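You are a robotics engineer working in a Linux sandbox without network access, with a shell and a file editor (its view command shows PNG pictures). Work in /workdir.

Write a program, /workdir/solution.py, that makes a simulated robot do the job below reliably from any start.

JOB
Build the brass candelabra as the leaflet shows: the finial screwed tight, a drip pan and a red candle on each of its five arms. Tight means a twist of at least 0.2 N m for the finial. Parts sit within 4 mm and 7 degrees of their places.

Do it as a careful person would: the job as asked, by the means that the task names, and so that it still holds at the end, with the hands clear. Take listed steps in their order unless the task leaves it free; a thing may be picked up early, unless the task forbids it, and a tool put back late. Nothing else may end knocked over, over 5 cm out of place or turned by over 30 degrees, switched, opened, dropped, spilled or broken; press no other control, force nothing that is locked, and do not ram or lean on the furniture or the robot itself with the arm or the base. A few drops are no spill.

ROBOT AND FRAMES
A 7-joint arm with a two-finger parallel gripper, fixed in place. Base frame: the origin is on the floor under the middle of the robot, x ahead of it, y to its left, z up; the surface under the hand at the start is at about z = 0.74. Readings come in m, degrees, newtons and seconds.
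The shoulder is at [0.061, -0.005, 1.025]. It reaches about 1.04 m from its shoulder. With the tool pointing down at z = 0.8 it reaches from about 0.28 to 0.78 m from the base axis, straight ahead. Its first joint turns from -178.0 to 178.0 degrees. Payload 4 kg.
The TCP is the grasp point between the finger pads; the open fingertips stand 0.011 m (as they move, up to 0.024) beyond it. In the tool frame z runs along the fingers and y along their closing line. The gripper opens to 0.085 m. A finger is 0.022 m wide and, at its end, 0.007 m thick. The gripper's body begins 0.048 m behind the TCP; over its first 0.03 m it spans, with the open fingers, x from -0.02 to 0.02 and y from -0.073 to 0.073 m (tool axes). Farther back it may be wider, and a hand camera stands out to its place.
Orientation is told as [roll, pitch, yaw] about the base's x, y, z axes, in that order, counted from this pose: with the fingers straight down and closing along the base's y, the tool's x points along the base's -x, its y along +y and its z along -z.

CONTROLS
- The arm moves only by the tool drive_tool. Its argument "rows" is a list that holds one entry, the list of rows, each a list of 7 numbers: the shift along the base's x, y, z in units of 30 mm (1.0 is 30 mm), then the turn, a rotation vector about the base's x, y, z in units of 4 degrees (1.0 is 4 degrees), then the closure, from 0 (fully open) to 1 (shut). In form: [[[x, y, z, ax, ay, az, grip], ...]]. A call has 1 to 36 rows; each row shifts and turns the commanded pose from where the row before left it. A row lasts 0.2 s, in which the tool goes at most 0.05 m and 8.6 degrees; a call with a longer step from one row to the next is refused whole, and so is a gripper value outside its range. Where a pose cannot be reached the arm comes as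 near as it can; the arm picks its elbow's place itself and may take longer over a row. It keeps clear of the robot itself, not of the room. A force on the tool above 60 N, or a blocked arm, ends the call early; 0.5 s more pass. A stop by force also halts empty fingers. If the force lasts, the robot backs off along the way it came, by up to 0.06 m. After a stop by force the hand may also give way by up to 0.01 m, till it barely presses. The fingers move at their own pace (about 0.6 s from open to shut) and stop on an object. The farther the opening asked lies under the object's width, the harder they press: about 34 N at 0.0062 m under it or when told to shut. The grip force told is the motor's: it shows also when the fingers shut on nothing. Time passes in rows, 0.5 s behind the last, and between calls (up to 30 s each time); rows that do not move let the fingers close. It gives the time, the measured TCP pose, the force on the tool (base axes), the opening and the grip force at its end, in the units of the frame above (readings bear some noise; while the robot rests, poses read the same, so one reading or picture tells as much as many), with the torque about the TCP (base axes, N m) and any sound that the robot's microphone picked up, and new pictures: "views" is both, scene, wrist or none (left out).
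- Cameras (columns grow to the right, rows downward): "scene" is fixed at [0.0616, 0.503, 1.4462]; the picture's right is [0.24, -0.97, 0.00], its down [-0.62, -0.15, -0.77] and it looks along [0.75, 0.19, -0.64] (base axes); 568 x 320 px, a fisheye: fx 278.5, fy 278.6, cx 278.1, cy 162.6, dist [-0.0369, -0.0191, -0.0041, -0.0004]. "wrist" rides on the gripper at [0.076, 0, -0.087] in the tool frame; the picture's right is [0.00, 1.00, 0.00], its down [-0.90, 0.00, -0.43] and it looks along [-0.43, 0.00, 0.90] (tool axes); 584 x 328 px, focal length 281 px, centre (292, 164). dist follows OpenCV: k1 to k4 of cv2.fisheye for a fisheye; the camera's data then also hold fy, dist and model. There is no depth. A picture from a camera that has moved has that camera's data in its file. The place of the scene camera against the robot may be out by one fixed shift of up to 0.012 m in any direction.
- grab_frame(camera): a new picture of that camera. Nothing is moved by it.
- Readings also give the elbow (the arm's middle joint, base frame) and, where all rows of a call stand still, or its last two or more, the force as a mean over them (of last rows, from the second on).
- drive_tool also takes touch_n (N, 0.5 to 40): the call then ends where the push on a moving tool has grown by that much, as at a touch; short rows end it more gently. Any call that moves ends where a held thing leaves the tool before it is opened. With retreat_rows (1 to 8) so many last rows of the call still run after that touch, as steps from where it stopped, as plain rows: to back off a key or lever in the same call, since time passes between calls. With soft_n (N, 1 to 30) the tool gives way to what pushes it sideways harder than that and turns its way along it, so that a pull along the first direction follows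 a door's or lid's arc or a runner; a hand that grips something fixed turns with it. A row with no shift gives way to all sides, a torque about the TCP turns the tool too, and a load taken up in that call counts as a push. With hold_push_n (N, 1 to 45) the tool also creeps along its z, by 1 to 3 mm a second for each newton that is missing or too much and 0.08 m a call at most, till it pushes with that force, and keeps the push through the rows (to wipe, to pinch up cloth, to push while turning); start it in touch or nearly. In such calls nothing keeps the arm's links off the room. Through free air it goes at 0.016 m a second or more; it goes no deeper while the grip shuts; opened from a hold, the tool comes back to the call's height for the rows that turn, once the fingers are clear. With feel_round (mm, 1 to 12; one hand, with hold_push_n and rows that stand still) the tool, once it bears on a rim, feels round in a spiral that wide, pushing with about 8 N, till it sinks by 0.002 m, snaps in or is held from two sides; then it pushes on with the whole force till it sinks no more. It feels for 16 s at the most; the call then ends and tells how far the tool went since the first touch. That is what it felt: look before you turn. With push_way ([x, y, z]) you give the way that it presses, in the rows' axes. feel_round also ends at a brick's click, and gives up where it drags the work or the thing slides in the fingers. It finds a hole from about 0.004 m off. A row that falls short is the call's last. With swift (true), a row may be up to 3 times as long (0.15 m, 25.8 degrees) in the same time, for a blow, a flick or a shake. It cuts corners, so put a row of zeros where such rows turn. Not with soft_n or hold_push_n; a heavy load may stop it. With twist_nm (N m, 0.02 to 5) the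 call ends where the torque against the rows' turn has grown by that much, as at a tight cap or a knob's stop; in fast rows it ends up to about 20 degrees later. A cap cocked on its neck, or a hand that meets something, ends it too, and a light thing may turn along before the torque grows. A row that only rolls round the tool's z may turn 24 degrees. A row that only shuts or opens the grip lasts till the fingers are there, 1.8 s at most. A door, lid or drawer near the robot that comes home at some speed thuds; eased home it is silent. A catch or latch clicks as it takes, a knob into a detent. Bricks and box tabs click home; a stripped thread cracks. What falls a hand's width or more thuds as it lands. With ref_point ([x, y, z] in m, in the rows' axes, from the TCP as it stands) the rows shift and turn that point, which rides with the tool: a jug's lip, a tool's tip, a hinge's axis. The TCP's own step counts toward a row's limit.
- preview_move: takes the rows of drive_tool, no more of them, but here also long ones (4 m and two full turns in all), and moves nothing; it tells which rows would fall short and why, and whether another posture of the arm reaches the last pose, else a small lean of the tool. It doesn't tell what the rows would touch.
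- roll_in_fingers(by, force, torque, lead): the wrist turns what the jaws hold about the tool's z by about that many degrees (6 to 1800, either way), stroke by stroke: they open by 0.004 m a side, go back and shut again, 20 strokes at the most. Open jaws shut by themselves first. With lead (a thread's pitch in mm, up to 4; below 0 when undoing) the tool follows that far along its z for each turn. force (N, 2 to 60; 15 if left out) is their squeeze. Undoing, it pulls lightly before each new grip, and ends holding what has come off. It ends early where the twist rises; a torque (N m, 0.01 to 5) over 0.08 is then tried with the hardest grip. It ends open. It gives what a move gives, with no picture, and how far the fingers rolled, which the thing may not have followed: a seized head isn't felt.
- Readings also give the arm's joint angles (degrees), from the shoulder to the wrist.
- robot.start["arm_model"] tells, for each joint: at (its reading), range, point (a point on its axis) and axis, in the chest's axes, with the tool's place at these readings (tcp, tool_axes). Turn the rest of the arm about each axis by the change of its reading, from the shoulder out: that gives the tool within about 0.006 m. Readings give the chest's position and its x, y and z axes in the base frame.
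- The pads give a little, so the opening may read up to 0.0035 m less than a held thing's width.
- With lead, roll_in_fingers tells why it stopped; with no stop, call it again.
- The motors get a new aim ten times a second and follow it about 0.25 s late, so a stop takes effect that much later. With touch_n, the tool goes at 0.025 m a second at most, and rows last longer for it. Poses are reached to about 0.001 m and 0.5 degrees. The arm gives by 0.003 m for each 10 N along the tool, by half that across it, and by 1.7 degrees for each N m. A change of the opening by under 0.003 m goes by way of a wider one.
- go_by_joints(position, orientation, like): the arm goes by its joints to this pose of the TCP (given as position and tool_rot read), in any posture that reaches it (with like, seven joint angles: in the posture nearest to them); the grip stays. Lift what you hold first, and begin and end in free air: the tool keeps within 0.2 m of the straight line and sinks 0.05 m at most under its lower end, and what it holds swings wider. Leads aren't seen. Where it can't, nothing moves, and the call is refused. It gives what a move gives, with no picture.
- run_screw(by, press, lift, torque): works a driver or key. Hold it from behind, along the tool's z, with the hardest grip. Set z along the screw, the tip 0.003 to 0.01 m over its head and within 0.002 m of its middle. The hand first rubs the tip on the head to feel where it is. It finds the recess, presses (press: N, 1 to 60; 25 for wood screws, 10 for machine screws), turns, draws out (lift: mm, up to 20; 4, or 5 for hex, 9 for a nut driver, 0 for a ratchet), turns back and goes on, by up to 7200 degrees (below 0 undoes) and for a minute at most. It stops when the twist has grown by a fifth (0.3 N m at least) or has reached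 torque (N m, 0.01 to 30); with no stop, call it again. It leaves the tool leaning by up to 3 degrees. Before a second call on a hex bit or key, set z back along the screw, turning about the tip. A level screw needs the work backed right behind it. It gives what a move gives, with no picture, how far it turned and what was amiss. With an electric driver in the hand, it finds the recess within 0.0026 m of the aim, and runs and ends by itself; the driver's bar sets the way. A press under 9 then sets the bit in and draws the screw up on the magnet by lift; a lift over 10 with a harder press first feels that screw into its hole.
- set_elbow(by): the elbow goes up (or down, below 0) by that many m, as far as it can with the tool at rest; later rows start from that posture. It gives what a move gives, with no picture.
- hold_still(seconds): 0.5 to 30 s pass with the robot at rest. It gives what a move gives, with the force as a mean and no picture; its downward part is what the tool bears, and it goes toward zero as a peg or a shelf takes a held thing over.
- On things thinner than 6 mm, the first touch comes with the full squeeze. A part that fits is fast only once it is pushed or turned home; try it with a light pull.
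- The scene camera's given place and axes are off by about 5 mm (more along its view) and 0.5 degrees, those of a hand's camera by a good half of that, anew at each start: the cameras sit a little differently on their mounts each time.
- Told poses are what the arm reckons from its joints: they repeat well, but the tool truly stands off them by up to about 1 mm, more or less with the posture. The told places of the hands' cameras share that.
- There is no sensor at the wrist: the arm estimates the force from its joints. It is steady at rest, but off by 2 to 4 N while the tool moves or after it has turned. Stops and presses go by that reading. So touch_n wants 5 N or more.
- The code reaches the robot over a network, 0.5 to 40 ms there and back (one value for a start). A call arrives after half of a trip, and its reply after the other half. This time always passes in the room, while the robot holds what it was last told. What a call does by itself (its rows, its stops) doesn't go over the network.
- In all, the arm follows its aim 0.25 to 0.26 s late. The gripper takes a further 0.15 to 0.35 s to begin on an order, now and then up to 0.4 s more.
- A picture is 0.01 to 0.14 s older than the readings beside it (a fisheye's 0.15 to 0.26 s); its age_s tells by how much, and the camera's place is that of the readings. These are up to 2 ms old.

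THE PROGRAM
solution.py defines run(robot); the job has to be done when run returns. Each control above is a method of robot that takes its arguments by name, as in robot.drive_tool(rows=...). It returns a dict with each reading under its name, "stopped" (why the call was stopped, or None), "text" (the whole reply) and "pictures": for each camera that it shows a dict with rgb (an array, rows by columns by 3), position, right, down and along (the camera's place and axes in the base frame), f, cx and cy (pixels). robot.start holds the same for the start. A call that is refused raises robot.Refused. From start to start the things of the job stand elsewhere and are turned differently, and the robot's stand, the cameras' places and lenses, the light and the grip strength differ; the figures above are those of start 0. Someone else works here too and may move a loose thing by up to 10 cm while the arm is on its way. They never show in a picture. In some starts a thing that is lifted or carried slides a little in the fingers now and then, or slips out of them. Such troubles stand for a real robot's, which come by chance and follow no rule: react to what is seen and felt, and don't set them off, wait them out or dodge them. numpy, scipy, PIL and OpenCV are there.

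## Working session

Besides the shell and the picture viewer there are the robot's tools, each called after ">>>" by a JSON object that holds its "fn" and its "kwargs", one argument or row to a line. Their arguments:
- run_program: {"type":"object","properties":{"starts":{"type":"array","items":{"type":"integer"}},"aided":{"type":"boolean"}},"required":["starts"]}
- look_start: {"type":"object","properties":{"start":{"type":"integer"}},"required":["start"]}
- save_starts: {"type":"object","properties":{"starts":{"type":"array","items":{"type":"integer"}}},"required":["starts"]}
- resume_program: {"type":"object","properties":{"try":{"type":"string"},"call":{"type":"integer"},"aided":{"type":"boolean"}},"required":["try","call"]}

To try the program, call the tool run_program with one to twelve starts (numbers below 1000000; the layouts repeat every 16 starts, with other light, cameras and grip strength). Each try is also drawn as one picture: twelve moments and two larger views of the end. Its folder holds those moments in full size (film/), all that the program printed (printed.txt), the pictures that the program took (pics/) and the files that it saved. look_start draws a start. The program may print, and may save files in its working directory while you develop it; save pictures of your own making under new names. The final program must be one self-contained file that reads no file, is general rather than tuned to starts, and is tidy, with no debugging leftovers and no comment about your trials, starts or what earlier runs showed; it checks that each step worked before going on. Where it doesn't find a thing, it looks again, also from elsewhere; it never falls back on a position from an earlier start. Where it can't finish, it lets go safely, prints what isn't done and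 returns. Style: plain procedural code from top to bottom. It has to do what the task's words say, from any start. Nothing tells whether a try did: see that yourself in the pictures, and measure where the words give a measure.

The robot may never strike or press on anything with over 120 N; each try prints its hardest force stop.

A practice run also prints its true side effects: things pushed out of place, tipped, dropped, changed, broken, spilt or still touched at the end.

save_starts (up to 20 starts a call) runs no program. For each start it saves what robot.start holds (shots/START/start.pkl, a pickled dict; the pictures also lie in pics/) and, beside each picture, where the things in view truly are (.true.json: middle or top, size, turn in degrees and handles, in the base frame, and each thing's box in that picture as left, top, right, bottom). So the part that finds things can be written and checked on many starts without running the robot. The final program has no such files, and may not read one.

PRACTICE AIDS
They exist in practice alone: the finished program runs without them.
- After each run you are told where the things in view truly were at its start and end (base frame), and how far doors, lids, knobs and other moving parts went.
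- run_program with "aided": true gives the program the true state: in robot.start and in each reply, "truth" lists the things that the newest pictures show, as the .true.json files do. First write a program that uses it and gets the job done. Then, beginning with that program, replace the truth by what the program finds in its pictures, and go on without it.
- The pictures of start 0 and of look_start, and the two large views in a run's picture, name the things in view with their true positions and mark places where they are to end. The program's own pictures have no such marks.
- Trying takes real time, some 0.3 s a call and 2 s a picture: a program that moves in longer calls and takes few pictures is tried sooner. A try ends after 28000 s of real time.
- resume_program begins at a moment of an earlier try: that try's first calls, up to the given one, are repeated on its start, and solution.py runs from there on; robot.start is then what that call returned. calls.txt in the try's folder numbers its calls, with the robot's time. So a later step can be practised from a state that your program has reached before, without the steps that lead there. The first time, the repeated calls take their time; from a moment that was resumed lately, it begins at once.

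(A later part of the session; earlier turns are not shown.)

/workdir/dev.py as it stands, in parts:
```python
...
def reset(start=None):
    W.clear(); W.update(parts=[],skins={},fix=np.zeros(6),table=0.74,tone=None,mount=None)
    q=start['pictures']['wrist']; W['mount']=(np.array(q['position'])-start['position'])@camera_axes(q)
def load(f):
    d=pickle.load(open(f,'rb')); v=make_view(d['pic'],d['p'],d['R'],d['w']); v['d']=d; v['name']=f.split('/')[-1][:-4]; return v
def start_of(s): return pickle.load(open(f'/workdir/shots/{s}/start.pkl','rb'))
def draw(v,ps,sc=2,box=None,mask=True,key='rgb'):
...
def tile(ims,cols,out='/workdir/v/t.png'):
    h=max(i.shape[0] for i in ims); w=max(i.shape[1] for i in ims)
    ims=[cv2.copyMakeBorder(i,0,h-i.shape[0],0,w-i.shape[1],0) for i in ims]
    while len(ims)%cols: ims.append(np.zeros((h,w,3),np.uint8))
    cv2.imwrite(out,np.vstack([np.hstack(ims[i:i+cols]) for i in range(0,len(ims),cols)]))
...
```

View /workdir/v/t.png

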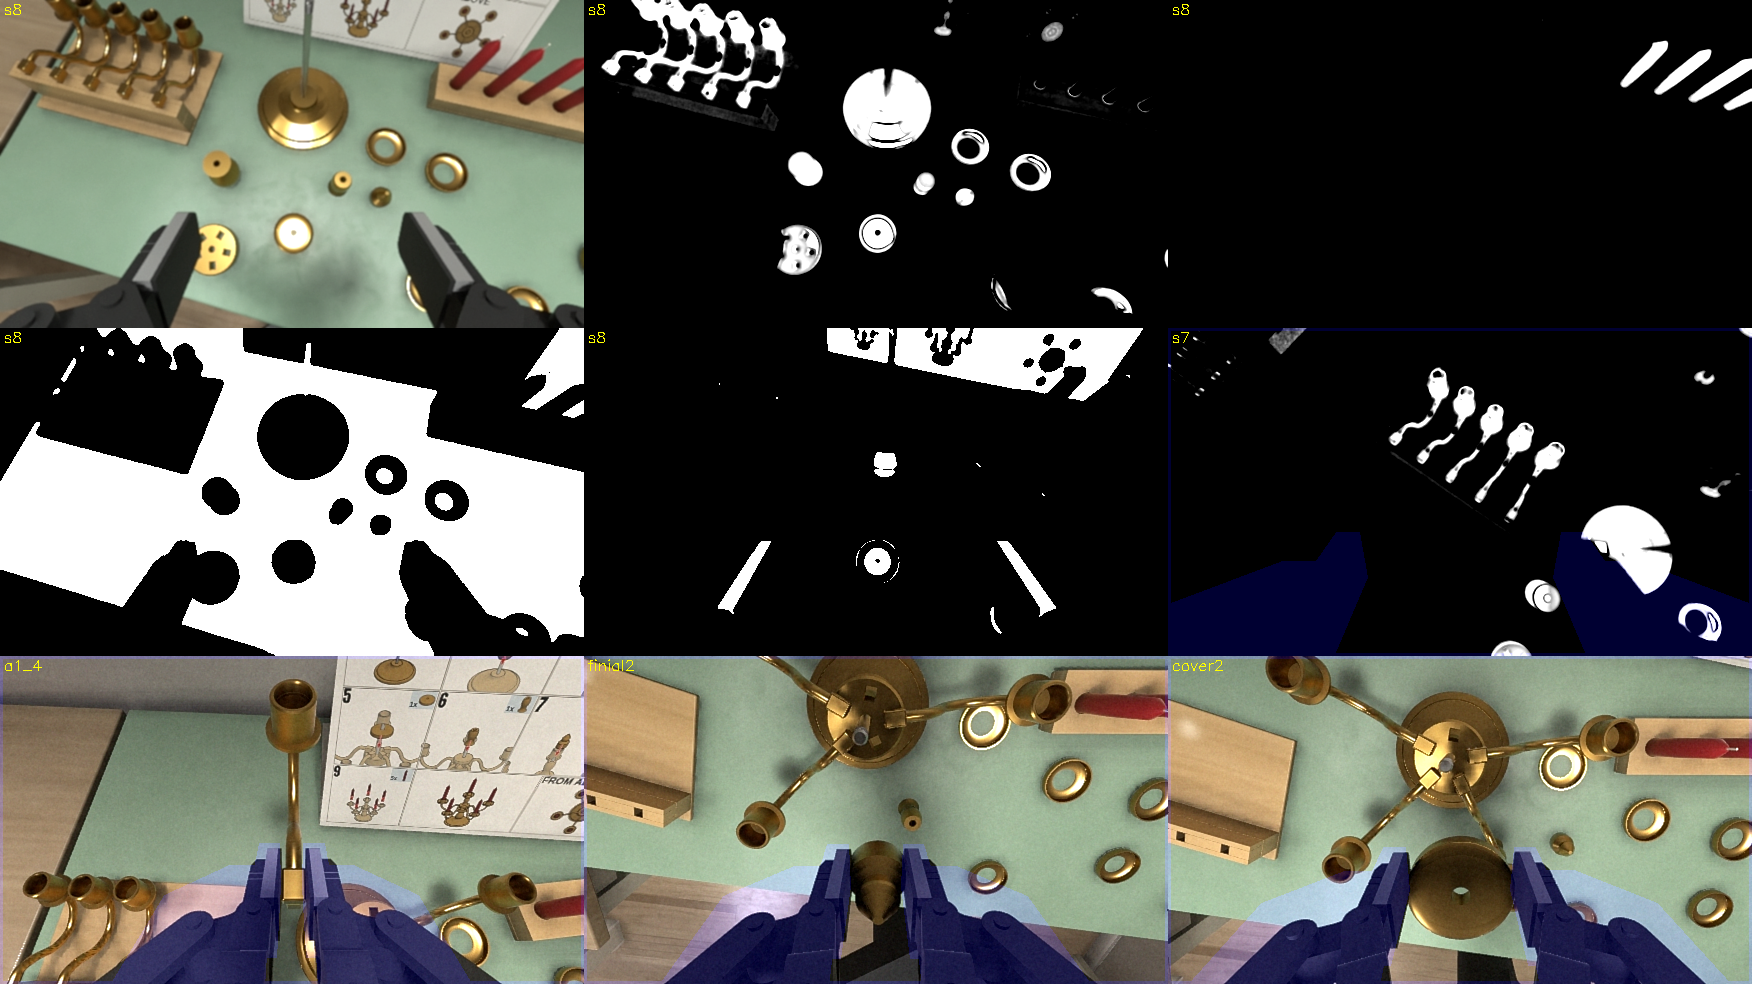

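```bash
cd /workdir; ls; ls src runs ds | head -80; cat src/p1_shapes.py
```

```text
cal0.pkl
cal0.py
cal1.pkl
cal1.py
chk.py
chk2.py
chk3.py
dev.py
ds
mont.py
pics
rect.py
runs
shots
shp0.py
shp1.py
shp2.py
solution.py
src
start0
t1.py
v
ds:
0
1
10
11
12
13
14
15
2
3
4
5
6
7
8
9

runs:
002_start1
003_start0
004_start0
005_start0
006_start0
007_start0
008_start0
009_start0
010_start0
010_start1
010_start2
010_start3
010_start4
010_start5
010_start6
010_start7
011_start10
011_start11
011_start12
011_start13
011_start14
011_start15
011_start8
011_start9

src:
armmodel.py
geo.py
ik.py
p1_shapes.py
p2_vision.py
x1.py
x2.py
x3.py
x4.py
x5.py
x6.py
x7.py
x8.py
xlib.py
"""Builds the five-arm brass candelabra, guided by the wrist camera.

Lengths are in metres and angles in degrees; the shapes of the parts are written in millimetres.
A part is a dict with its kind, its pose (R, t) in the base frame and its state: loose, held or mounted.
"""
import math

import cv2
import numpy as np
from scipy.spatial.transform import Rotation

W = {}  # all that is known of the robot and the room
UP = np.array([0.0, 0.0, 1.0])
TOOL_DOWN = np.diag([-1.0, 1.0, -1.0])


# ---------------------------------------------------------------- small geometry

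def unit(v):
    return v / (np.linalg.norm(v, axis=-1, keepdims=True) + 1e-12)


def spin(heading, droop=0.0):
    """Axes turned to a heading, with their x dipped by droop."""
    return Rotation.from_euler("yz", [droop, heading], degrees=True).as_matrix()


def turned(vector):
    return Rotation.from_rotvec(vector).as_matrix()


def heading_of(v):
    return math.degrees(math.atan2(v[1], v[0]))


def wrapped(angle, period=360.0):
    return (angle + period / 2) % period - period / 2


def angle_between(a, b):
    return math.degrees(math.acos(np.clip(unit(a) @ unit(b), -1, 1)))


def gap(a, b):
    """Distance in plan."""
    return np.linalg.norm((np.asarray(a)[..., :2] - np.asarray(b)[..., :2]), axis=-1)


def corners(low, high):
    return np.array(np.meshgrid(*zip(low, high))).reshape(3, -1).T


def ramp(x, low, high):
    return np.clip((x - low) / (high - low), 0, 1)


# ---------------------------------------------------------------- the parts

def lathe(profile, creases=(), x=0.0):
    """A turned body from its (radius, height) outline; creases are corners that show as lines."""
    p = np.array(profile, float) / 1000
    grid = np.zeros((int(p[:, 1].max() * 4000) + 3, int(p[:, 0].max() * 4000) + 3), np.uint8)
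    cv2.fillPoly(grid, [np.round(p * 4000 * 16).astype(np.int32)], 1, shift=4)
    grid = cv2.erode(grid, np.ones((3, 3), np.uint8))
    return dict(profile=p, grid=grid, creases=creases, centre=np.array([x / 1000, 0, 0]))


def socket_lines():
    lines = []
    for k in range(5):
        ring = np.array([(14, -4.1, 22), (24, -4.1, 22), (24, 4.1, 22), (14, 4.1, 22)]) @ spin(72 * k).T / 1000
        lines += [(ring[i - 1], ring[i]) for i in range(4)]
    return np.array(lines)


ARM_TUBE = np.array([(10.1, 0, 5.8), (19.2, 0, 6.9), (26, 0, 6.2), (33.9, 0, -2.2), (39.6, 0, -10.9),
                     (46.1, 0, -25.1), (55.3, 0, -33.9), (65.9, 0, -38.8), (76.2, 0, -38.9), (87.6, 0, -33.7),
                     (97.1, 0, -26.3), (102.9, 0, -14.4), (103.7, 0, -2)]) / 1000
CUP = [(0, 2.8), (17.8, 2.8), (17.8, 6.1), (13.3, 6.1), (13.3, 31.2), (10.4, 31.2), (10.4, 9), (0, 9)]
SHAPES = {
    "foot": lathe([(0, 0), (67.9, 0), (67.9, 5.1), (57.4, 12.5), (21.7, 23.4), (15, 30), (15, 36), (4, 36),
                   (4, 191), (3, 194), (0, 194)]),
    "thick": lathe([(4.2, 0), (14.9, 0), (18.5, 3.4), (19.9, 10.7), (20.8, 18), (19.7, 23.2), (16.2, 30.4),
                    (12.7, 37.1), (11.1, 41.7), (11.1, 46.7), (12.9, 51.8), (17, 54.9), (4.2, 54.9)], [12]),
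    "hub": dict(lathe([(4.2, 0), (28.8, 0), (30.8, 2), (30.8, 19.8), (28.8, 22), (4.2, 22)], [5]),
                lines=socket_lines()),
    "cover": lathe([(4.2, 0), (25.8, 0), (25.8, 7.9), (25.4, 8.8), (17, 10.2), (8, 11), (4.2, 11)], [6]),
    "slim": lathe([(4.2, 0), (13.9, 0), (10.9, 3.7), (8.8, 8.9), (9.1, 15), (10.8, 20.9), (12.5, 24.6),
                   (12.8, 32.4), (11.9, 39), (10, 44.8), (4.2, 45)], [9, 10]),
    "finial": lathe([(0, 0), (13, 0), (13.2, 15.7), (7, 22), (9.5, 28.7), (0, 42)]),
    "pan": lathe([(14, 0), (22, 0), (26.3, 2), (26.3, 11), (24.8, 11), (24.8, 4), (21, 1.5), (14, 1.5)]),
    "candle": lathe([(0, 0), (9.4, 0), (9.4, 98), (1, 110), (0, 110)]),
    "arm": dict(lathe(CUP, [5], 103.7), tube=ARM_TUBE, box=np.array([(-5, -5.6, 0), (10.3, 5.6, 11.2)]) / 1000),
    "cup": lathe(CUP, [5]),
}
TUBE_RADIUS = 0.00395


def new_part(kind, t, R=np.eye(3)):
    return dict(kind=kind, t=np.array(t, float), R=R, state="loose", views=[])


def parts(kind=None, state=None):
    return [p for p in W["parts"] if kind in (None, p["kind"]) and state in (None, p["state"])]


def solid(shape, points):
    """Which points lie in the shape's body."""
    q = points - shape["centre"]
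    grid = shape["grid"]
    i = np.round(q[..., 2] * 4000).astype(int)
    j = np.round(np.hypot(q[..., 0], q[..., 1]) * 4000).astype(int)
    inside = (i > 0) & (grid[np.clip(i, 0, grid.shape[0] - 1), np.minimum(j, grid.shape[1] - 1)] > 0)
    if "box" in shape:
        inside |= ((points > shape["box"][0] + 3e-4) & (points < shape["box"][1] - 3e-4)).all(-1)
    return inside


def along_line(a, b, step):
    count = max(1, round(np.linalg.norm(b - a) / step))
    return a + (b - a) * ((np.arange(count) + 0.5) / count)[:, None]


def lathe_edges(shape, eye, step):
    """Contours of a turned body: a list of (points, tangent, outward)."""
    p, eye, found = shape["profile"], eye - shape["centre"], []
    side = np.roll(p, -1, 0) - p
    normal = unit(np.stack([side[:, 1], -side[:, 0]], 1))
    away, facing = max(math.hypot(eye[0], eye[1]), 1e-6), math.atan2(eye[1], eye[0])
    for i, (r, z) in enumerate(p):
        if r > 0 and side[i - 1, 0] * side[i, 1] > side[i - 1, 1] * side[i, 0]:
            a = np.linspace(-math.pi, math.pi, max(14, int(2 * math.pi * r / step)), endpoint=False)
            before, after = [n[0] * (away * np.cos(a) - r) + n[1] * (eye[2] - z) > 0 for n in normal[[i - 1, i]]]
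            a = facing + a[(before != after) | (before & after & (i in shape["creases"]))]
            out = np.stack([np.cos(a), np.sin(a), 0 * a], 1)
            n = normal[i - 1] + normal[i]
            found.append((out * r + UP * z, np.cross(UP, out), out * n[0] + UP * n[1]))
        cosine = (r - normal[i, 1] * (eye[2] - z) / normal[i, 0]) / away if normal[i, 0] > 0.05 else 2
        if abs(cosine) < 1:
            for a in (facing + math.acos(cosine), facing - math.acos(cosine)):
                plane = np.array([[math.cos(a), math.sin(a), 0], UP])
                found.append((along_line(p[i], p[i] + side[i], step) @ plane, side[i] @ plane, normal[i] @ plane))
    return [(points + shape["centre"], tangent, outward) for points, tangent, outward in found]


def box_edges(box, eye, step):
    found = []
    for axis in range(3):
        i, j = (axis + 1) % 3, (axis + 2) % 3
        for a, b in ((0, 0), (0, 1), (1, 0), (1, 1)):
            ends, outward = box.copy(), np.zeros(3)
            ends[:, i], ends[:, j] = box[a, i], box[b, j]
            outward[[i, j]] = 2 * a - 1, 2 * b - 1
            front = (eye - ends[0]) * outward > 0
            if front[i] != front[j]:
                found.append((along_line(*ends, step / 2)[1:-1], ends[1] - ends[0], outward))
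    return found


def outline(shape, eye, step):
    """The edges that show from eye (shape's axes): points, tangents, outward directions, and which bound it."""
    found = lathe_edges(shape, eye, step)
    if "box" in shape:
        found += box_edges(shape["box"], eye, step)
        for a, b in zip(shape["tube"], shape["tube"][1:]):
            for outward in unit(np.cross(b - a, eye - a)) * np.array([[1], [-1]]):
                found.append((along_line(a, b, step) + outward * TUBE_RADIUS, b - a, outward))
    for a, b in shape.get("lines", ()):
        found.append((along_line(0.85 * a + 0.15 * b, 0.15 * a + 0.85 * b, step / 2), b - a, np.cross(b - a, UP)))
    points, tangent, outward = [np.vstack([np.broadcast_to(f[k], f[0].shape) for f in found]) for k in range(3)]
    tangent, outward, ray = unit(tangent), unit(outward), unit(eye - points)
    depth = np.arange(0.0008, min(0.11, 2.2 * shape["profile"].max()), 0.001)[None, :, None]
    keep = ~solid(shape, points[:, None] + ray[:, None] * depth).any(1)
    points, tangent, outward, ray = points[keep], tangent[keep], outward[keep], ray[keep]
    across = unit(np.cross(tangent, ray))
    across *= np.sign((across * outward).sum(1, keepdims=True))
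    bounds = ~solid(shape, (points + across * step / 2)[:, None] - ray[:, None] * depth).any(1)
    return points, tangent, outward, bounds


def skin(kind):
    """Points all over a part, in its own axes."""
    if kind not in W["skins"]:
        shape, found = SHAPES[kind], []
        p = shape["profile"]
        for r, z in np.vstack([p] + [along_line(a, b, 0.008) for a, b in zip(p, p[1:]) if gap(a, b) > 0.01]):
            a = np.linspace(0, 2 * math.pi, max(4, int(r * 900)), endpoint=False)
            found.append(np.stack([r * np.cos(a), r * np.sin(a), z + 0 * a], 1) + shape["centre"])
        if "box" in shape:
            found += [corners(*shape["box"]), corners((-0.006, -0.004, -0.02), (0.003, 0.004, 0))]
            found += [shape["tube"] + TUBE_RADIUS * d for d in np.vstack([np.eye(3), -np.eye(3)])]
        W["skins"][kind] = np.vstack(found)
    return W["skins"][kind]


def body(part):
    return skin(part["kind"]) @ part["R"].T + part["t"]
```

```bash
cd /workdir; cat src/p2_vision.py; cat dev.py; cat t1.py
```

```text
# ---------------------------------------------------------------- pictures

def fingertip(opening):
    """How far the fingertips stand beyond the TCP."""
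    return math.sqrt(0.05715 ** 2 - (opening / 2 - 0.00543) ** 2) - 0.0325


def aim_camera(view):
    """Places the view's camera by the TCP and the calibrated mount."""
    view["A"] = view["told"] @ turned(W["fix"][3:])
    view["c"] = view["tcp"] + view["told"] @ (W["mount"] + W["fix"][:3])


def camera_axes(picture):
    u, _, vt = np.linalg.svd(np.stack([picture["right"], picture["down"], picture["along"]], 1))
    return u @ vt


def project(view, points):
    q = (points - view["c"]) @ view["A"]
    return q[..., :2] / np.maximum(q[..., 2:], 1e-3) * view["f"] + view["middle"]


def sample(image, pixels, how=cv2.INTER_LINEAR):
    flat = pixels.reshape(-1, 2).astype(np.float32)
    padded = np.zeros((len(flat) // 1000 + 1, 1000, 2), np.float32)
    padded.reshape(-1, 2)[:len(flat)] = flat
    values = cv2.remap(image, padded, None, how, borderMode=cv2.BORDER_CONSTANT)
    return values.reshape(-1, *image.shape[2:])[:len(flat)].reshape(pixels.shape[:-1] + image.shape[2:])


def paint_hull(mask, view, points, value):
    pixels = np.clip(project(view, points), -3000, 3000)
    cv2.fillConvexPoly(mask, cv2.convexHull(np.round(pixels).astype(np.int32)), value)


def make_view(picture, tcp, R, opening):
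    """A wrist picture with its camera, maps of what each pixel is made of, and what the fingers leave clear."""
    rgb = picture["rgb"].astype(np.float32)
    view = dict(rgb=rgb, told=camera_axes(picture), tcp=tcp, f=picture["f"],
                middle=np.array([picture["cx"], picture["cy"]]) - 0.5)
    aim_camera(view)
    logs = np.log(cv2.GaussianBlur(rgb, (0, 0), 0.7) + 6)
    tone = np.dstack([logs[..., 0] - logs[..., 1], logs[..., 1] - logs[..., 2], logs[..., 1]])
    if W["tone"] is None:
        green = (tone[..., 0] < -0.03) & (tone[..., 1] > 0.05) & (tone[..., 2] > 3.9)
        W["tone"] = np.median(tone[green], 0) if green.mean() > 0.05 else None
    red, yellow, light = (tone - (np.float32([-0.11, 0.17, 5.0]) if W["tone"] is None else W["tone"])).transpose(2, 0, 1)
    golden = ramp(yellow, 0.2, 0.4) * ramp(red, 0.8, 0.65)
    view["brass"] = np.maximum(golden, ramp(light, 0.33, 0.47))
    view["wax"] = ramp(red - yellow, 0.5, 0.85)
    view["table"] = np.float32((red < 0.075) & (abs(yellow) < 0.13) & (light > -1.0) & (light < 0.35))
    view["paper"] = np.float32((abs(red - 0.14) < 0.06) & (abs(yellow + 0.09) < 0.08) & (light > -0.3))
    clear = np.zeros(rgb.shape[:2], np.float32)
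    clear[3:-3, 3:-3] = 1
    y, z = opening / 2, fingertip(opening)
    for side in (1, -1):
        pad = corners((-0.012, y - 0.0005, z - 0.04), (0.012, y + 0.009, z + 0.001))
        link = corners((-0.015, y + 0.004, z - 0.04), (0.015, y + 0.018, z - 0.021))
        knuckle = corners((-0.021, y + 0.004, z - 0.075), (0.021, y + 0.032, z - 0.045))
        for points in (pad, np.vstack([link, knuckle])):
            paint_hull(clear, view, points * [1, side, 1] @ R.T + tcp, 0)
    view["clear"] = clear
    return view


def sketch(kind, R, t, view):
    """Where a part's edges fall in a view: points in the part's axes, pixels, outward normals, which bound it."""
    shape = SHAPES[kind]
    eye = (view["c"] - t) @ R
    step = max(0.0012, 2 * np.linalg.norm(eye - shape["centre"]) / view["f"])
    points, tangent, outward, bounds = outline(shape, eye, step)
    pixels, ahead, out = [project(view, (points + 1e-4 * d) @ R.T + t) for d in (0, tangent, outward)]
    normal = unit((ahead - pixels)[:, ::-1] * [1, -1])
    normal *= np.where(((out - pixels) * normal).sum(1, keepdims=True) < 0, -1, 1)
    return points, pixels, normal, bounds


def contrast(kind, view, pixels, normal):
    """Sums along outlines: how much more of the part's stuff lies inside than outside, and the points in sight."""
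    stuff = view["wax" if kind == "candle" else "brass"]
    clear = sample(view["clear"], pixels, cv2.INTER_NEAREST)
    step = sample(stuff, pixels - 2 * normal) - sample(stuff, pixels + 2 * normal)
    return (step * clear).sum(-1), clear.sum(-1)


def nearest_edges(view, pixels, normal, reach):
    """Offsets along the normals to the colour edges next to these pixels, and which of them are real."""
    s = np.arange(-reach - 1, reach + 1.01, 0.25)
    line = pixels[:, None] + normal[:, None] * s[None, :, None]
    beside = (normal[:, ::-1] * [1, -1])[:, None]
    colour = sum(sample(view["rgb"], line + k * beside, cv2.INTER_CUBIC) for k in (-1, 0, 1)) / 3
    change, s = colour[:, 6:] - colour[:, :-6], s[3:-3]
    grey = change.mean(2, keepdims=True)
    strength = np.sqrt(grey[..., 0] ** 2 + 3 * ((change - grey) ** 2).sum(2))
    rows = np.arange(len(pixels))
    j = np.clip((strength * np.exp(-0.5 * (s / reach) ** 2)).argmax(1), 1, len(s) - 2)
    for _ in range(4):
        j = np.clip(j - 1 + strength[rows[:, None], j[:, None] + [-1, 0, 1]].argmax(1), 1, len(s) - 2)
    a, b, c = [strength[rows, j + k] for k in (-1, 0, 1)]
    offset = s[j] + 0.25 * np.clip(0.5 * (a - c) / np.minimum(a - 2 * b + c, -1e-6), -1, 1)
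    return offset, (b > 10) & (b >= a) & (b >= c)


def match(part, view, reach, slide=0):
    """Pairs the part's outline with edges in the view, first sliding it by up to slide pixels to its best place."""
    points, pixels, normal, bounds = sketch(part["kind"], part["R"], part["t"], view)
    if slide:
        shifts = np.mgrid[-slide:slide + 1, -slide:slide + 1].reshape(2, -1).T
        score, _ = contrast(part["kind"], view, pixels[bounds] + shifts[:, None], normal[bounds])
        pixels = pixels + shifts[np.argmax(score - 0.002 * bounds.sum() * np.linalg.norm(shifts, axis=1))]
    clear = sample(view["clear"], pixels, cv2.INTER_NEAREST) > 0
    points, pixels, normal = points[clear], pixels[clear], normal[clear]
    offset, real = nearest_edges(view, pixels, normal, reach)
    share = (real & (abs(offset) < 0.9)).sum() / max(clear.sum(), 0.4 * len(clear), 1)
    return dict(points=points[real], edge=(pixels + normal * offset[:, None])[real], normal=normal[real],
                share=share, sight=clear.mean())


def agreement(part, view):
    """The share of the part's outline that lies on edges of the view."""
    return match(part, view, 1.5)["share"]


def fit(group, give, reaches=(3, 2, 1.5, 1.5), slide=0, axes=np.eye(3), pivot=None, calibrate=False):
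    """Moves each part of the group until its outline lies on the edges of its views.

    give is how readily it moves: mm along and degrees about axes. With calibrate the camera's mount and the
    table's height are fitted too.
    """
    spread = np.tile(np.r_[np.array(give[:3]) / 1000, np.radians(give[3:])], len(group))
    spread = np.r_[spread, np.array([0.01] * 3 + [0.015] * 3 + [0.005]) * calibrate] + 1e-7
    x = np.zeros(len(spread))
    first = [(p["R"], p["t"], p["t"] if pivot is None else pivot) for p in group]
    fix, table = W["fix"], W["table"]
    for reach in reaches:
        pairs = [(k, v, match(p, v, reach, slide)) for k, p in enumerate(group) for v in p["views"]]
        for scale in (max(slide, reach) / 2, max(slide / 4, reach / 3), reach / 3):
            H, b = np.diag(spread ** -2.0), -x / spread ** 2
            for k, view, m in pairs:
                X = m["points"] @ group[k]["R"].T + group[k]["t"]
                q = (X - view["c"]) @ view["A"]
                miss = ((project(view, X) - m["edge"]) * m["normal"]).sum(1)
                seen = view["f"] / q[:, 2:] * np.c_[m["normal"], -(m["normal"] * q[:, :2] / q[:, 2:]).sum(1)]
                g = seen @ view["A"].T
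                J = np.c_[g @ axes, np.cross(X - first[k][2], g) @ axes, -seen, -np.cross(q, seen), g[:, 2]]
                weighted = J.T / (1 + (miss / scale) ** 2)
                index = np.r_[6 * k:6 * k + 6, -7:0]
                H[np.ix_(index, index)] += weighted @ J
                b[index] -= weighted @ miss
            x += spread * np.linalg.solve(H * np.outer(spread, spread), b * spread)
            for k, (R, t, centre) in enumerate(first):
                turn = turned(axes @ x[6 * k + 3:6 * k + 6])
                group[k]["R"] = turn @ R
                group[k]["t"] = centre + turn @ (t - centre) + axes @ x[6 * k:6 * k + 3] + UP * x[-1]
            if calibrate:
                W["fix"], W["table"] = fix + x[-7:-1], table + x[-1]
                for _, view, _ in pairs:
                    aim_camera(view)
        slide = 0


def scan(kind, R, spots, views):
    """How well the part, turned by R, stands out in the views at each of these spots."""
    total, sight, size = np.zeros((3, len(spots)))
    cells = np.unique(np.floor(spots[:, :2] / 0.06), axis=0, return_inverse=True)[1].ravel()
    for view in views:
        for cell in np.unique(cells):
            chosen = cells == cell
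            points, _, normal, bounds = sketch(kind, R, spots[chosen].mean(0), view)
            if kind == "foot":
                bounds &= points[:, 2] < 0.03
            elif kind == "candle" and R[2, 2] > 0.9:
                bounds &= points[:, 2] > 0.032
            keep = np.flatnonzero(bounds)[::max(1, bounds.sum() // 50)]
            score, count = contrast(kind, view, project(view, spots[chosen, None] + points[keep] @ R.T), normal[keep])
            total[chosen] += score / max(len(keep), 1)
            sight[chosen] += count / max(len(keep), 1)
    return total / np.maximum(sight, min(0.7 * len(views), 1.5))


def likely_spots(kind, R, height, centre, radius, views):
    """Places round centre at which the views show the part's stuff where its body would be."""
    grid = np.mgrid[-radius:radius:0.003, -radius:radius:0.003].reshape(2, -1).T
    spots = np.c_[grid[gap(grid, (0, 0)) < radius] + centre[:2], np.full((gap(grid, (0, 0)) < radius).sum(), height)]
    shape = SHAPES[kind]
    r, z = (0.04, 0.015) if kind == "foot" else (0.02, 0.002) if kind == "pan" else \
        (0.4 * shape["profile"][:, 0].max(), 0.55 * shape["profile"][:, 1].max())
    probes = (np.array([(r, 0, z), (-r, 0, z), (0, r, z), (0, -r, z)]) + shape["centre"]) @ R.T
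    hits, count = np.zeros((2, len(spots)))
    for view in views:
        pixels = project(view, spots[:, None] + probes)
        clear = sample(view["clear"], pixels, cv2.INTER_NEAREST)
        hits += (sample(view["wax" if kind == "candle" else "brass"], pixels) * clear).sum(1)
        count += clear.sum(1)
    return spots[hits > 0.6 * np.maximum(count, 3)]


def candidates(kind, R, height, centre, radius, views, most):
    """The best places for a part so turned, as new parts with their score."""
    spots = likely_spots(kind, R, height, centre, radius, views)
    score, found = scan(kind, R, spots, views) if len(spots) else np.zeros(0), []
    while len(found) < most and len(score) and score.max() > 0.25:
        best = score.argmax()
        found.append(dict(new_part(kind, spots[best], R), score=score[best], views=list(views)))
        score[gap(spots, spots[best]) < 0.015] = 0
    return found

import pickle,glob,time,sys,os
_src=''.join(open(f).read() for f in sorted(glob.glob('/workdir/src/p[0-9]*.py')))
exec(compile(_src,'prog','exec'))
np.set_printoptions(precision=2,suppress=True,linewidth=200)
def reset(start=None):
    W.clear(); W.update(parts=[],skins={},fix=np.zeros(6),table=0.74,tone=None,mount=None)
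    q=start['pictures']['wrist']; W['mount']=(np.array(q['position'])-start['position'])@camera_axes(q)
def load(f):
    d=pickle.load(open(f,'rb')); v=make_view(d['pic'],d['p'],d['R'],d['w']); v['d']=d; v['name']=f.split('/')[-1][:-4]; return v
def start_of(s): return pickle.load(open(f'/workdir/shots/{s}/start.pkl','rb'))
def draw(v,ps,sc=2,box=None,mask=True,key='rgb'):
    im=v['rgb'][:,:,::-1]*1.2 if key=='rgb' else np.dstack([v[key]*255]*3)
    if mask: im=im+(1-v['clear'][...,None])*[50,0,0]
    im=np.clip(im,0,255).astype(np.uint8); x0,y0,x1,y1=box or (0,0,584,328)
    M=np.array([[sc,0,-x0*sc+(sc-1)/2],[0,sc,-y0*sc+(sc-1)/2]],np.float32); im=cv2.warpAffine(im,M,(int((x1-x0)*sc),int((y1-y0)*sc)),flags=cv2.INTER_CUBIC)
    for p in ps:
        _,px,n,b=sketch(p['kind'],p['R'],p['t'],v)
        for q,bb in zip(px,b):
            q=M@np.r_[q,1]
            if abs(q).max()<5000: cv2.circle(im,(int(round(q[0]*8)),int(round(q[1]*8))),7,(255,0,255) if bb else (255,255,0),-1,cv2.LINE_AA,3)
    cv2.putText(im,v.get('name',''),(3,14),0,0.5,(0,255,255),1); return im
def zoom(v,p,size=400,extra=(),pad=6):
    px=project(v,body(p)); c=(px.min(0)+px.max(0))/2; h=np.ptp(px,axis=0).max()/2+pad
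    return cv2.resize(draw(v,[p,*extra],size/2/h,(c[0]-h,c[1]-h,c[0]+h,c[1]+h)),(size,size))
def tile(ims,cols,out='/workdir/v/t.png'):
    h=max(i.shape[0] for i in ims); w=max(i.shape[1] for i in ims)
    ims=[cv2.copyMakeBorder(i,0,h-i.shape[0],0,w-i.shape[1],0) for i in ims]
    while len(ims)%cols: ims.append(np.zeros((h,w,3),np.uint8))
    cv2.imwrite(out,np.vstack([np.hstack(ims[i:i+cols]) for i in range(0,len(ims),cols)]))
NAMES=dict(foot='foot',thick='thick',hub='socket hub',cover='cover',slim='slim',finial='finial',pan='pan',candle='dinner candle',arm='candelabra arm')
def truths(views,kind):
    out=[]
    for v in views:
        for t in v['d']['truth'] or []:
            if NAMES[kind] in t['name'] and not any(np.linalg.norm(np.array(t['centre'])-o['centre'])<0.003 for o in out): out.append(t)
    return out
from dev import *
for s in range(16):
    reset(start_of(s)); V=[load(f'ds/{s}/s{i}.pkl') for i in range(9)]; t0=time.time(); out=''
    for kind,n in (('foot',2),('pan',7),('hub',2),('cover',3)):
        C=candidates(kind,np.eye(3),0.74,np.array([0.35,0.4]),0.4,V[:1],n); T=truths(V,kind)
        out+=f' {kind}:'+' '.join(f"{c['score']:.2f}{'*' if min(gap(c['t'],t['centre']) for t in T)<0.012 else ''}" for c in C)
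    print(s,out,round(time.time()-t0,1))
reset(start_of(5)); V=[load(f'ds/5/s{i}.pkl') for i in range(9)]
reset(start_of(0)); U=[load(f'runs/009_start0/{n}.pkl') for n in ('a1_4','finial2','cover2')]
tile([draw(V[8],[],1,key=k,mask=False) for k in ('rgb','brass','wax','table','paper')]+[draw(V[7],[],1,key='brass')]+[draw(u,[],1) for u in U],3)
```

```bash
cd /workdir; cat src/xlib.py; cat src/ik.py; cat src/x7.py
```

```text
import math, json, pickle
import numpy as np, cv2
from scipy.spatial.transform import Rotation as Rot
R0=np.diag([-1.,1.,-1.]); Z=np.array([0,0,1.])
S={}
def rot_of(rpy): return Rot.from_euler('xyz',rpy,degrees=True).as_matrix()@R0
def hand(head,lean=0.,spin=0.): return rot_of([0,lean,head-180])@Rot.from_euler('z',spin,degrees=True).as_matrix()
def note(r):
    S['r']=r; S['p']=np.array(r['position']); S['R']=rot_of(r['tool_rot']); return r
def sync(): S['ap']=S['p'].copy(); S['aR']=S['R'].copy()
def init(robot,g=0.):
    S['robot']=robot; note(robot.start); S['g']=g; sync()
def go(p=None,R=None,w=None,step=0.045,turn=8.0,n=None,rest=0,**kw):
    if w is not None: S['g']=float(np.clip(1-w/0.085,0,1))
    p=S['ap'] if p is None else np.array(p,float); R=S['aR'] if R is None else R
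    d=p-S['ap']; a=Rot.from_matrix(R@S['aR'].T).as_rotvec(degrees=True)
    n=n or max(1,int(math.ceil(max(np.linalg.norm(d)/step,np.linalg.norm(a)/turn))))
    rows=[[*(d/n/0.03),*(a/n/4),S['g']]]*n+[[0,0,0,0,0,0,S['g']]]*rest
    while rows:
        r=note(S['robot'].drive_tool(rows=[[[float(v) for v in x] for x in rows[:36]]],**kw)); rows=rows[36:]
        if r['stopped']: break
    S['err']=S['p']-p
    if r['stopped'] or np.linalg.norm(S['err'])>0.002 or 'hold_push_n' in kw: sync()
    else: S['ap']=p+0.3*S['err']; S['aR']=R
    return r
def show(tag='',text=False):
    r=S['r']; print(tag,'t',r['time_s'],'p',r['position'],'err',np.round(S.get('err',0)*1000,1),'rot',r['tool_rot'],'F',r['force'],'w',r['grip_width'],'gf',r['grip_force'],'stop',r['stopped'])
    extra=[l for l in r['text'].split('\n') if l.split(':')[0] not in('time_s','position','tool_rot','force','ft_torque','grip_width','grip_force','joint angles','elbow','chest position','chest axes')]
    if extra: print('      >>',' | '.join(extra)[:400])
def joints(): print('      q',S['r']['joint angles'])
def truth(r,*names):
    for t in r.get('truth') or []:
        if any(n in t['name'] for n in names): print('      T',t['name'],t['centre'],'yaw',t['yaw'],'tilt',t['tilt'],t['foot_top_z'])
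def pic(name,*names,cam='wrist'):
    r=S['robot'].grab_frame(camera=cam); p=r['pictures'][cam]
    pickle.dump(dict(pic=p,p=S['p'],R=S['R'],truth=r.get('truth'),w=S['r']['grip_width']),open(name+'.pkl','wb'))
    cv2.imwrite(name+'.png',p['rgb'][:,:,::-1]); truth(r,*names); return r
CAM=np.array([0.076,0,-0.087]); ALONG=np.array([-0.43,0,0.903])
def over(t,head,lean,dist,spin=0):
    R=hand(head,lean,spin); return np.array(t)-dist*(R@ALONG)-R@CAM,R
def tip(w): return 0.011+math.sqrt(0.05715**2-(w/2-0.00543)**2)-0.0435
def travel(p,R,hi=1.03):
    hi=max(hi,p[2]); go([*S['ap'][:2],max(hi,S['ap'][2])]); go([p[0],p[1],hi],R)
    if p[2]<hi: go(p,R)
def settle(p,R,tol=0.0003):
    for i in range(6):
        go(np.array(p)+[0,0,0.003],R); go(p,R)
        if np.linalg.norm(S['err'][:2])<tol: break
from scipy.optimize import least_squares
def fk(q):
    p=np.array(ARM['tcp']); R=np.array(ARM['tool_axes']).T
    for a,o,d in list(zip(ARM['axis'],ARM['point'],np.array(q)-ARM['at']))[::-1]:
        T=Rot.from_rotvec(np.array(a)/np.linalg.norm(a)*d,degrees=True).as_matrix(); p=o+T@(p-o); R=T@R
    return p+[0,0,1.025],R
def ik(p,R,side):
    w=p-0.31*R[:,2]; az=math.degrees(math.atan2(w[1],w[0]-0.06)); best=None
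    for j5 in (-70,0,70):
        seed=np.array([az,35,0,100,j5,40*side,-j5])
        def res(q):
            a,B=fk(q); return np.r_[(a-p)*1000,Rot.from_matrix(B@R.T).as_rotvec(degrees=True)*3,q[2]*0.02,(q-seed)*0.001]
        s=least_squares(res,seed,max_nfev=40)
        c=s.cost+(s.x[5]*side<0)*100+abs(s.x[[4,6]]).max()*0.01
        if best is None or c<best[0]: best=(c,s.x)
    return best[1]
def byj(p,R,side):
    q=ik(np.array(p),R,side); e=Rot.from_matrix(R@R0).as_euler('xyz',degrees=True)
    note(S['robot'].go_by_joints(position=[float(x) for x in p],orientation=[float(x) for x in e],like=[float(x) for x in q])); S['err']=S['p']-p; sync(); print('   wanted',q.round(0)); 
ROD=np.array([0.3029,0.5753])
ARMS=np.array([(147.9,630.1),(114,662.8),(80.2,695.3),(46.2,728.2),(12.5,760.9)])/1000+[0.0011,-0.0002]
def frame(yaw,droop=0): return Rot.from_euler('yz',[droop,yaw],degrees=True).as_matrix()
def run(robot):
    init(robot); sock=48.6
    go([0.25,0.52,1.03],hand(62,25)); 
    byj([0.2,0.6,1.0],hand(46,46),-1); show('flip'); joints()
    for k in range(5):
        A=frame(46,3.8); o=np.array([*ARMS[k],0.8005]); lean=50
        Rl=hand(0,lean)   # tool in arm frame
        corner=np.array([0.005,0,0.002])
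        pl=corner-Rl[:,2]*tip(0.011)+Rl[:,0]*0.011
        go(o+A@pl+[0,0,0.17],A@Rl,w=0.032); joints()
        go(o+A@pl+[0,0,0.015]); go(o+A@pl,touch_n=10); show('down'); joints(); pic(f'a{k}_1')
        go(w=0,rest=2); show('shut')
        Rl=A.T@S['R']; pl=A.T@(S['p']-o)
        go(S['p']+[0,0,0.03],step=0.015)
        go(S['p']+[0,0,0.14]); show('lift'); joints()
        B=frame(sock); q=np.array([*ROD,0.853])+B@[0.019,0,0]
        go(q+B@(pl+[0,0.07,0.115]),B@Rl); show('standoff'); joints(); r=pic(f'a{k}_4','hub')
        if k:
            y=[t['yaw'] for t in r['truth'] if 'socket hub' in t['name']][0]; sock=(y-48+36)%72+48-36; print('sock',sock)
        B=frame(sock); q=np.array([*ROD,0.853])+B@[0.019,0,0]
        go(q+B@pl+[0,0,0.115],B@Rl); show('hover'); joints()
        go(q+B@pl+[0,0,0.028],step=0.02); show('low'); joints()
        r=go(q+B@pl+[0,0,0.015],touch_n=8,step=0.002); show('enter')
        if S['p'][2]>(q+B@pl)[2]+0.017:
            r=go(n=2,hold_push_n=5,feel_round=3,push_way=[0,0,-1]); show('feel'); print(S['p']-(q+B@pl))
        r=go(q+B@pl+[0,0,0.001],touch_n=8); show('insert'); joints(); pic(f'a{k}_7','hub')
        c=np.array([*ROD,0])
        def turn(deg,dz=0):
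            global_rows=[]; p0=S['ap'].copy(); R1=S['aR'].copy(); n=12; last=p0
            for i in range(1,n+1):
                T=frame(deg*i/n); p=c+T@(p0-c)+[0,0,dz*i/n]; global_rows.append([*((p-last)/0.03),0,0,deg/n/4,S['g']]); last=p
            note(robot.drive_tool(rows=[[[float(x) for x in r] for r in global_rows]])); S['err']=S['p']-p; S['ap']=p; S['aR']=T@R1
        if k<4: turn(-72); show('turned'); joints()
        go(w=0.017,rest=3); show('open')
        go(S['ap']+[0,0,0.025]); 
        if k<4: turn(72,0.03); show('back')
        go([*S['ap'][:2],1.0]); go(w=0.07); show('away'); joints(); pic(f'a{k}_10','hub')
    go([0.25,0.52,1.05],hand(50,50)); byj([0.25,0.5,1.05],hand(60,20),1); show('flip'); joints()
    travel(*over([*ROD,0.853],62,25,0.25),1.0); pic('hub0','arm','hub')
    for name,base,gz,w,head,seat in [('cover',[0.2313,0.3351,0.74],0.001,0.052,55,0.865),('slim',[0.2745,0.4463,0.74],0.022,0.026,55,0.876),('finial',[0.3508,0.403,0.74],0.003,0.026,55,None)]:
        base=np.array(base); R=hand(head,0 if name!='cover' else 10)
        g=base+[0,0,gz]-R[:,2]*tip(w)+R[:,0]*(0.011 if name=='cover' else 0)
        travel(g+[0,0,0.08],R); go(w=w+0.018); pic(name+'0')
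        go(g+[0,0,0.03]); go(g,touch_n=8); show('down'); joints()
        go(w=0,rest=2); show('shut'); pic(name+'1')
        off=S['R'].T@(base-S['p']); R=S['R']
        go(g+[0,0,0.26]); show('lift')
        p=np.r_[ROD,0.942]-R@off
        go(p-[0.025,0.05,-0.02],R); pic(name+'2')
        travel(p,R,0.99); settle(p,R); show('hover'); joints(); pic(name+'3',name)
        r=go(p-[0,0,0.014],touch_n=8,step=0.002); show('thread'); pic(name+'4',name)
        if seat is None: break
        if r['stopped']:
            r=go(n=2,hold_push_n=8,feel_round=4,push_way=[0,0,-1]); show('feel'); pic(name+'5',name,'foot')
        q=S['p'].copy(); q[2]=p[2]-0.942+seat
        r=go(q,touch_n=8); show('lower'); pic(name+'6',name,'hub')
        go(w=w+0.015,rest=3); show('open')
        go(S['p']+[0,0,0.15]); show('away'); pic(name+'7',name,'hub','arm')
    for i in range(3):
        note(robot.roll_in_fingers(by=720,force=15,torque=0.3,lead=1.25)); show('roll'); joints(); pic(f'roll{i}','finial','hub','foot','slim')
```

```bash
cd /workdir; cat > t2.py <<'E'
from dev import *
s=int(sys.argv[1]); reset(start_of(s)); V=[load(f'ds/{s}/s{i}.pkl') for i in range(9)]
tile([draw(v,[],1,mask=False) for v in V],3)
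print(V[0]['d']['truth'][:3]); print(sorted(set(t['name'] for v in V for t in v['d']['truth'])))
print(start_of(s).keys()); print(start_of(s)['arm_model'])
E
python t2.py 11
```

```text
[{'name': 'candelabra foot', 'centre': [0.342, 0.562, 0.837], 'size': [0.136, 0.136, 0.194], 'yaw': -46.0, 'tilt': 0, 'foot_top_z': [0.74, 0.934]}, {'name': 'thick baluster', 'centre': [0.212, 0.594, 0.767], 'size': [0.042, 0.042, 0.055], 'yaw': -56.0, 'tilt': 0, 'foot_top_z': [0.74, 0.795]}, {'name': 'five socket hub', 'centre': [0.187, 0.469, 0.751], 'size': [0.062, 0.062, 0.022], 'yaw': -51.0, 'tilt': 0, 'foot_top_z': [0.74, 0.762]}]
['candelabra arm', 'candelabra foot', 'dinner candle', 'drip pan', 'five socket hub', 'hub cover', 'slim baluster', 'thick baluster']
dict_keys(['stopped', 'text', 'time_s', 'position', 'tool_rot', 'force', 'ft_torque', 'grip_width', 'grip_force', 'joint angles', 'elbow', 'chest position', 'chest axes', 'pictures', 'arm_model'])
{'at': [50.89, 11.95, -4.72, 84.86, 0.96, 83.21, 124.45], 'range': [[-175.0, 175.0], [-126.0, 126.0], [-175.0, 175.0], [2.0, 145.0], [-175.0, 175.0], [-117.0, 117.0], [-175.0, 175.0]], 'point': [[0.06, 0.0, -0.1284], [0.0642, -0.0034, 0.0], [0.0966, 0.0264, 0.2058], [0.1188, 0.0638, 0.4117], [0.2304, 0.2383, 0.3873], [0.2897, 0.3252, 0.3748], [0.2895, 0.3254, 0.2073]], 'axis': [[0.0, 0.0, 1.0], [-0.776, 0.6308, 0.0], [-0.1307, -0.1607, -0.9783], [-0.8241, 0.5662, 0.017], [-0.5606, -0.8196, 0.1179], [-0.8254, 0.5646, 0.0004], [0.0001, -0.0004, 1.0]], 'slides': [False, False, False, False, False, False, False], 'tcp': [0.2895, 0.3254, 0.0653], 'tool_axes': [[-1.0, -0.0013, 0.0001], [-0.0013, 1.0, 0.0004], [-0.0001, 0.0004, -1.0]]}
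```

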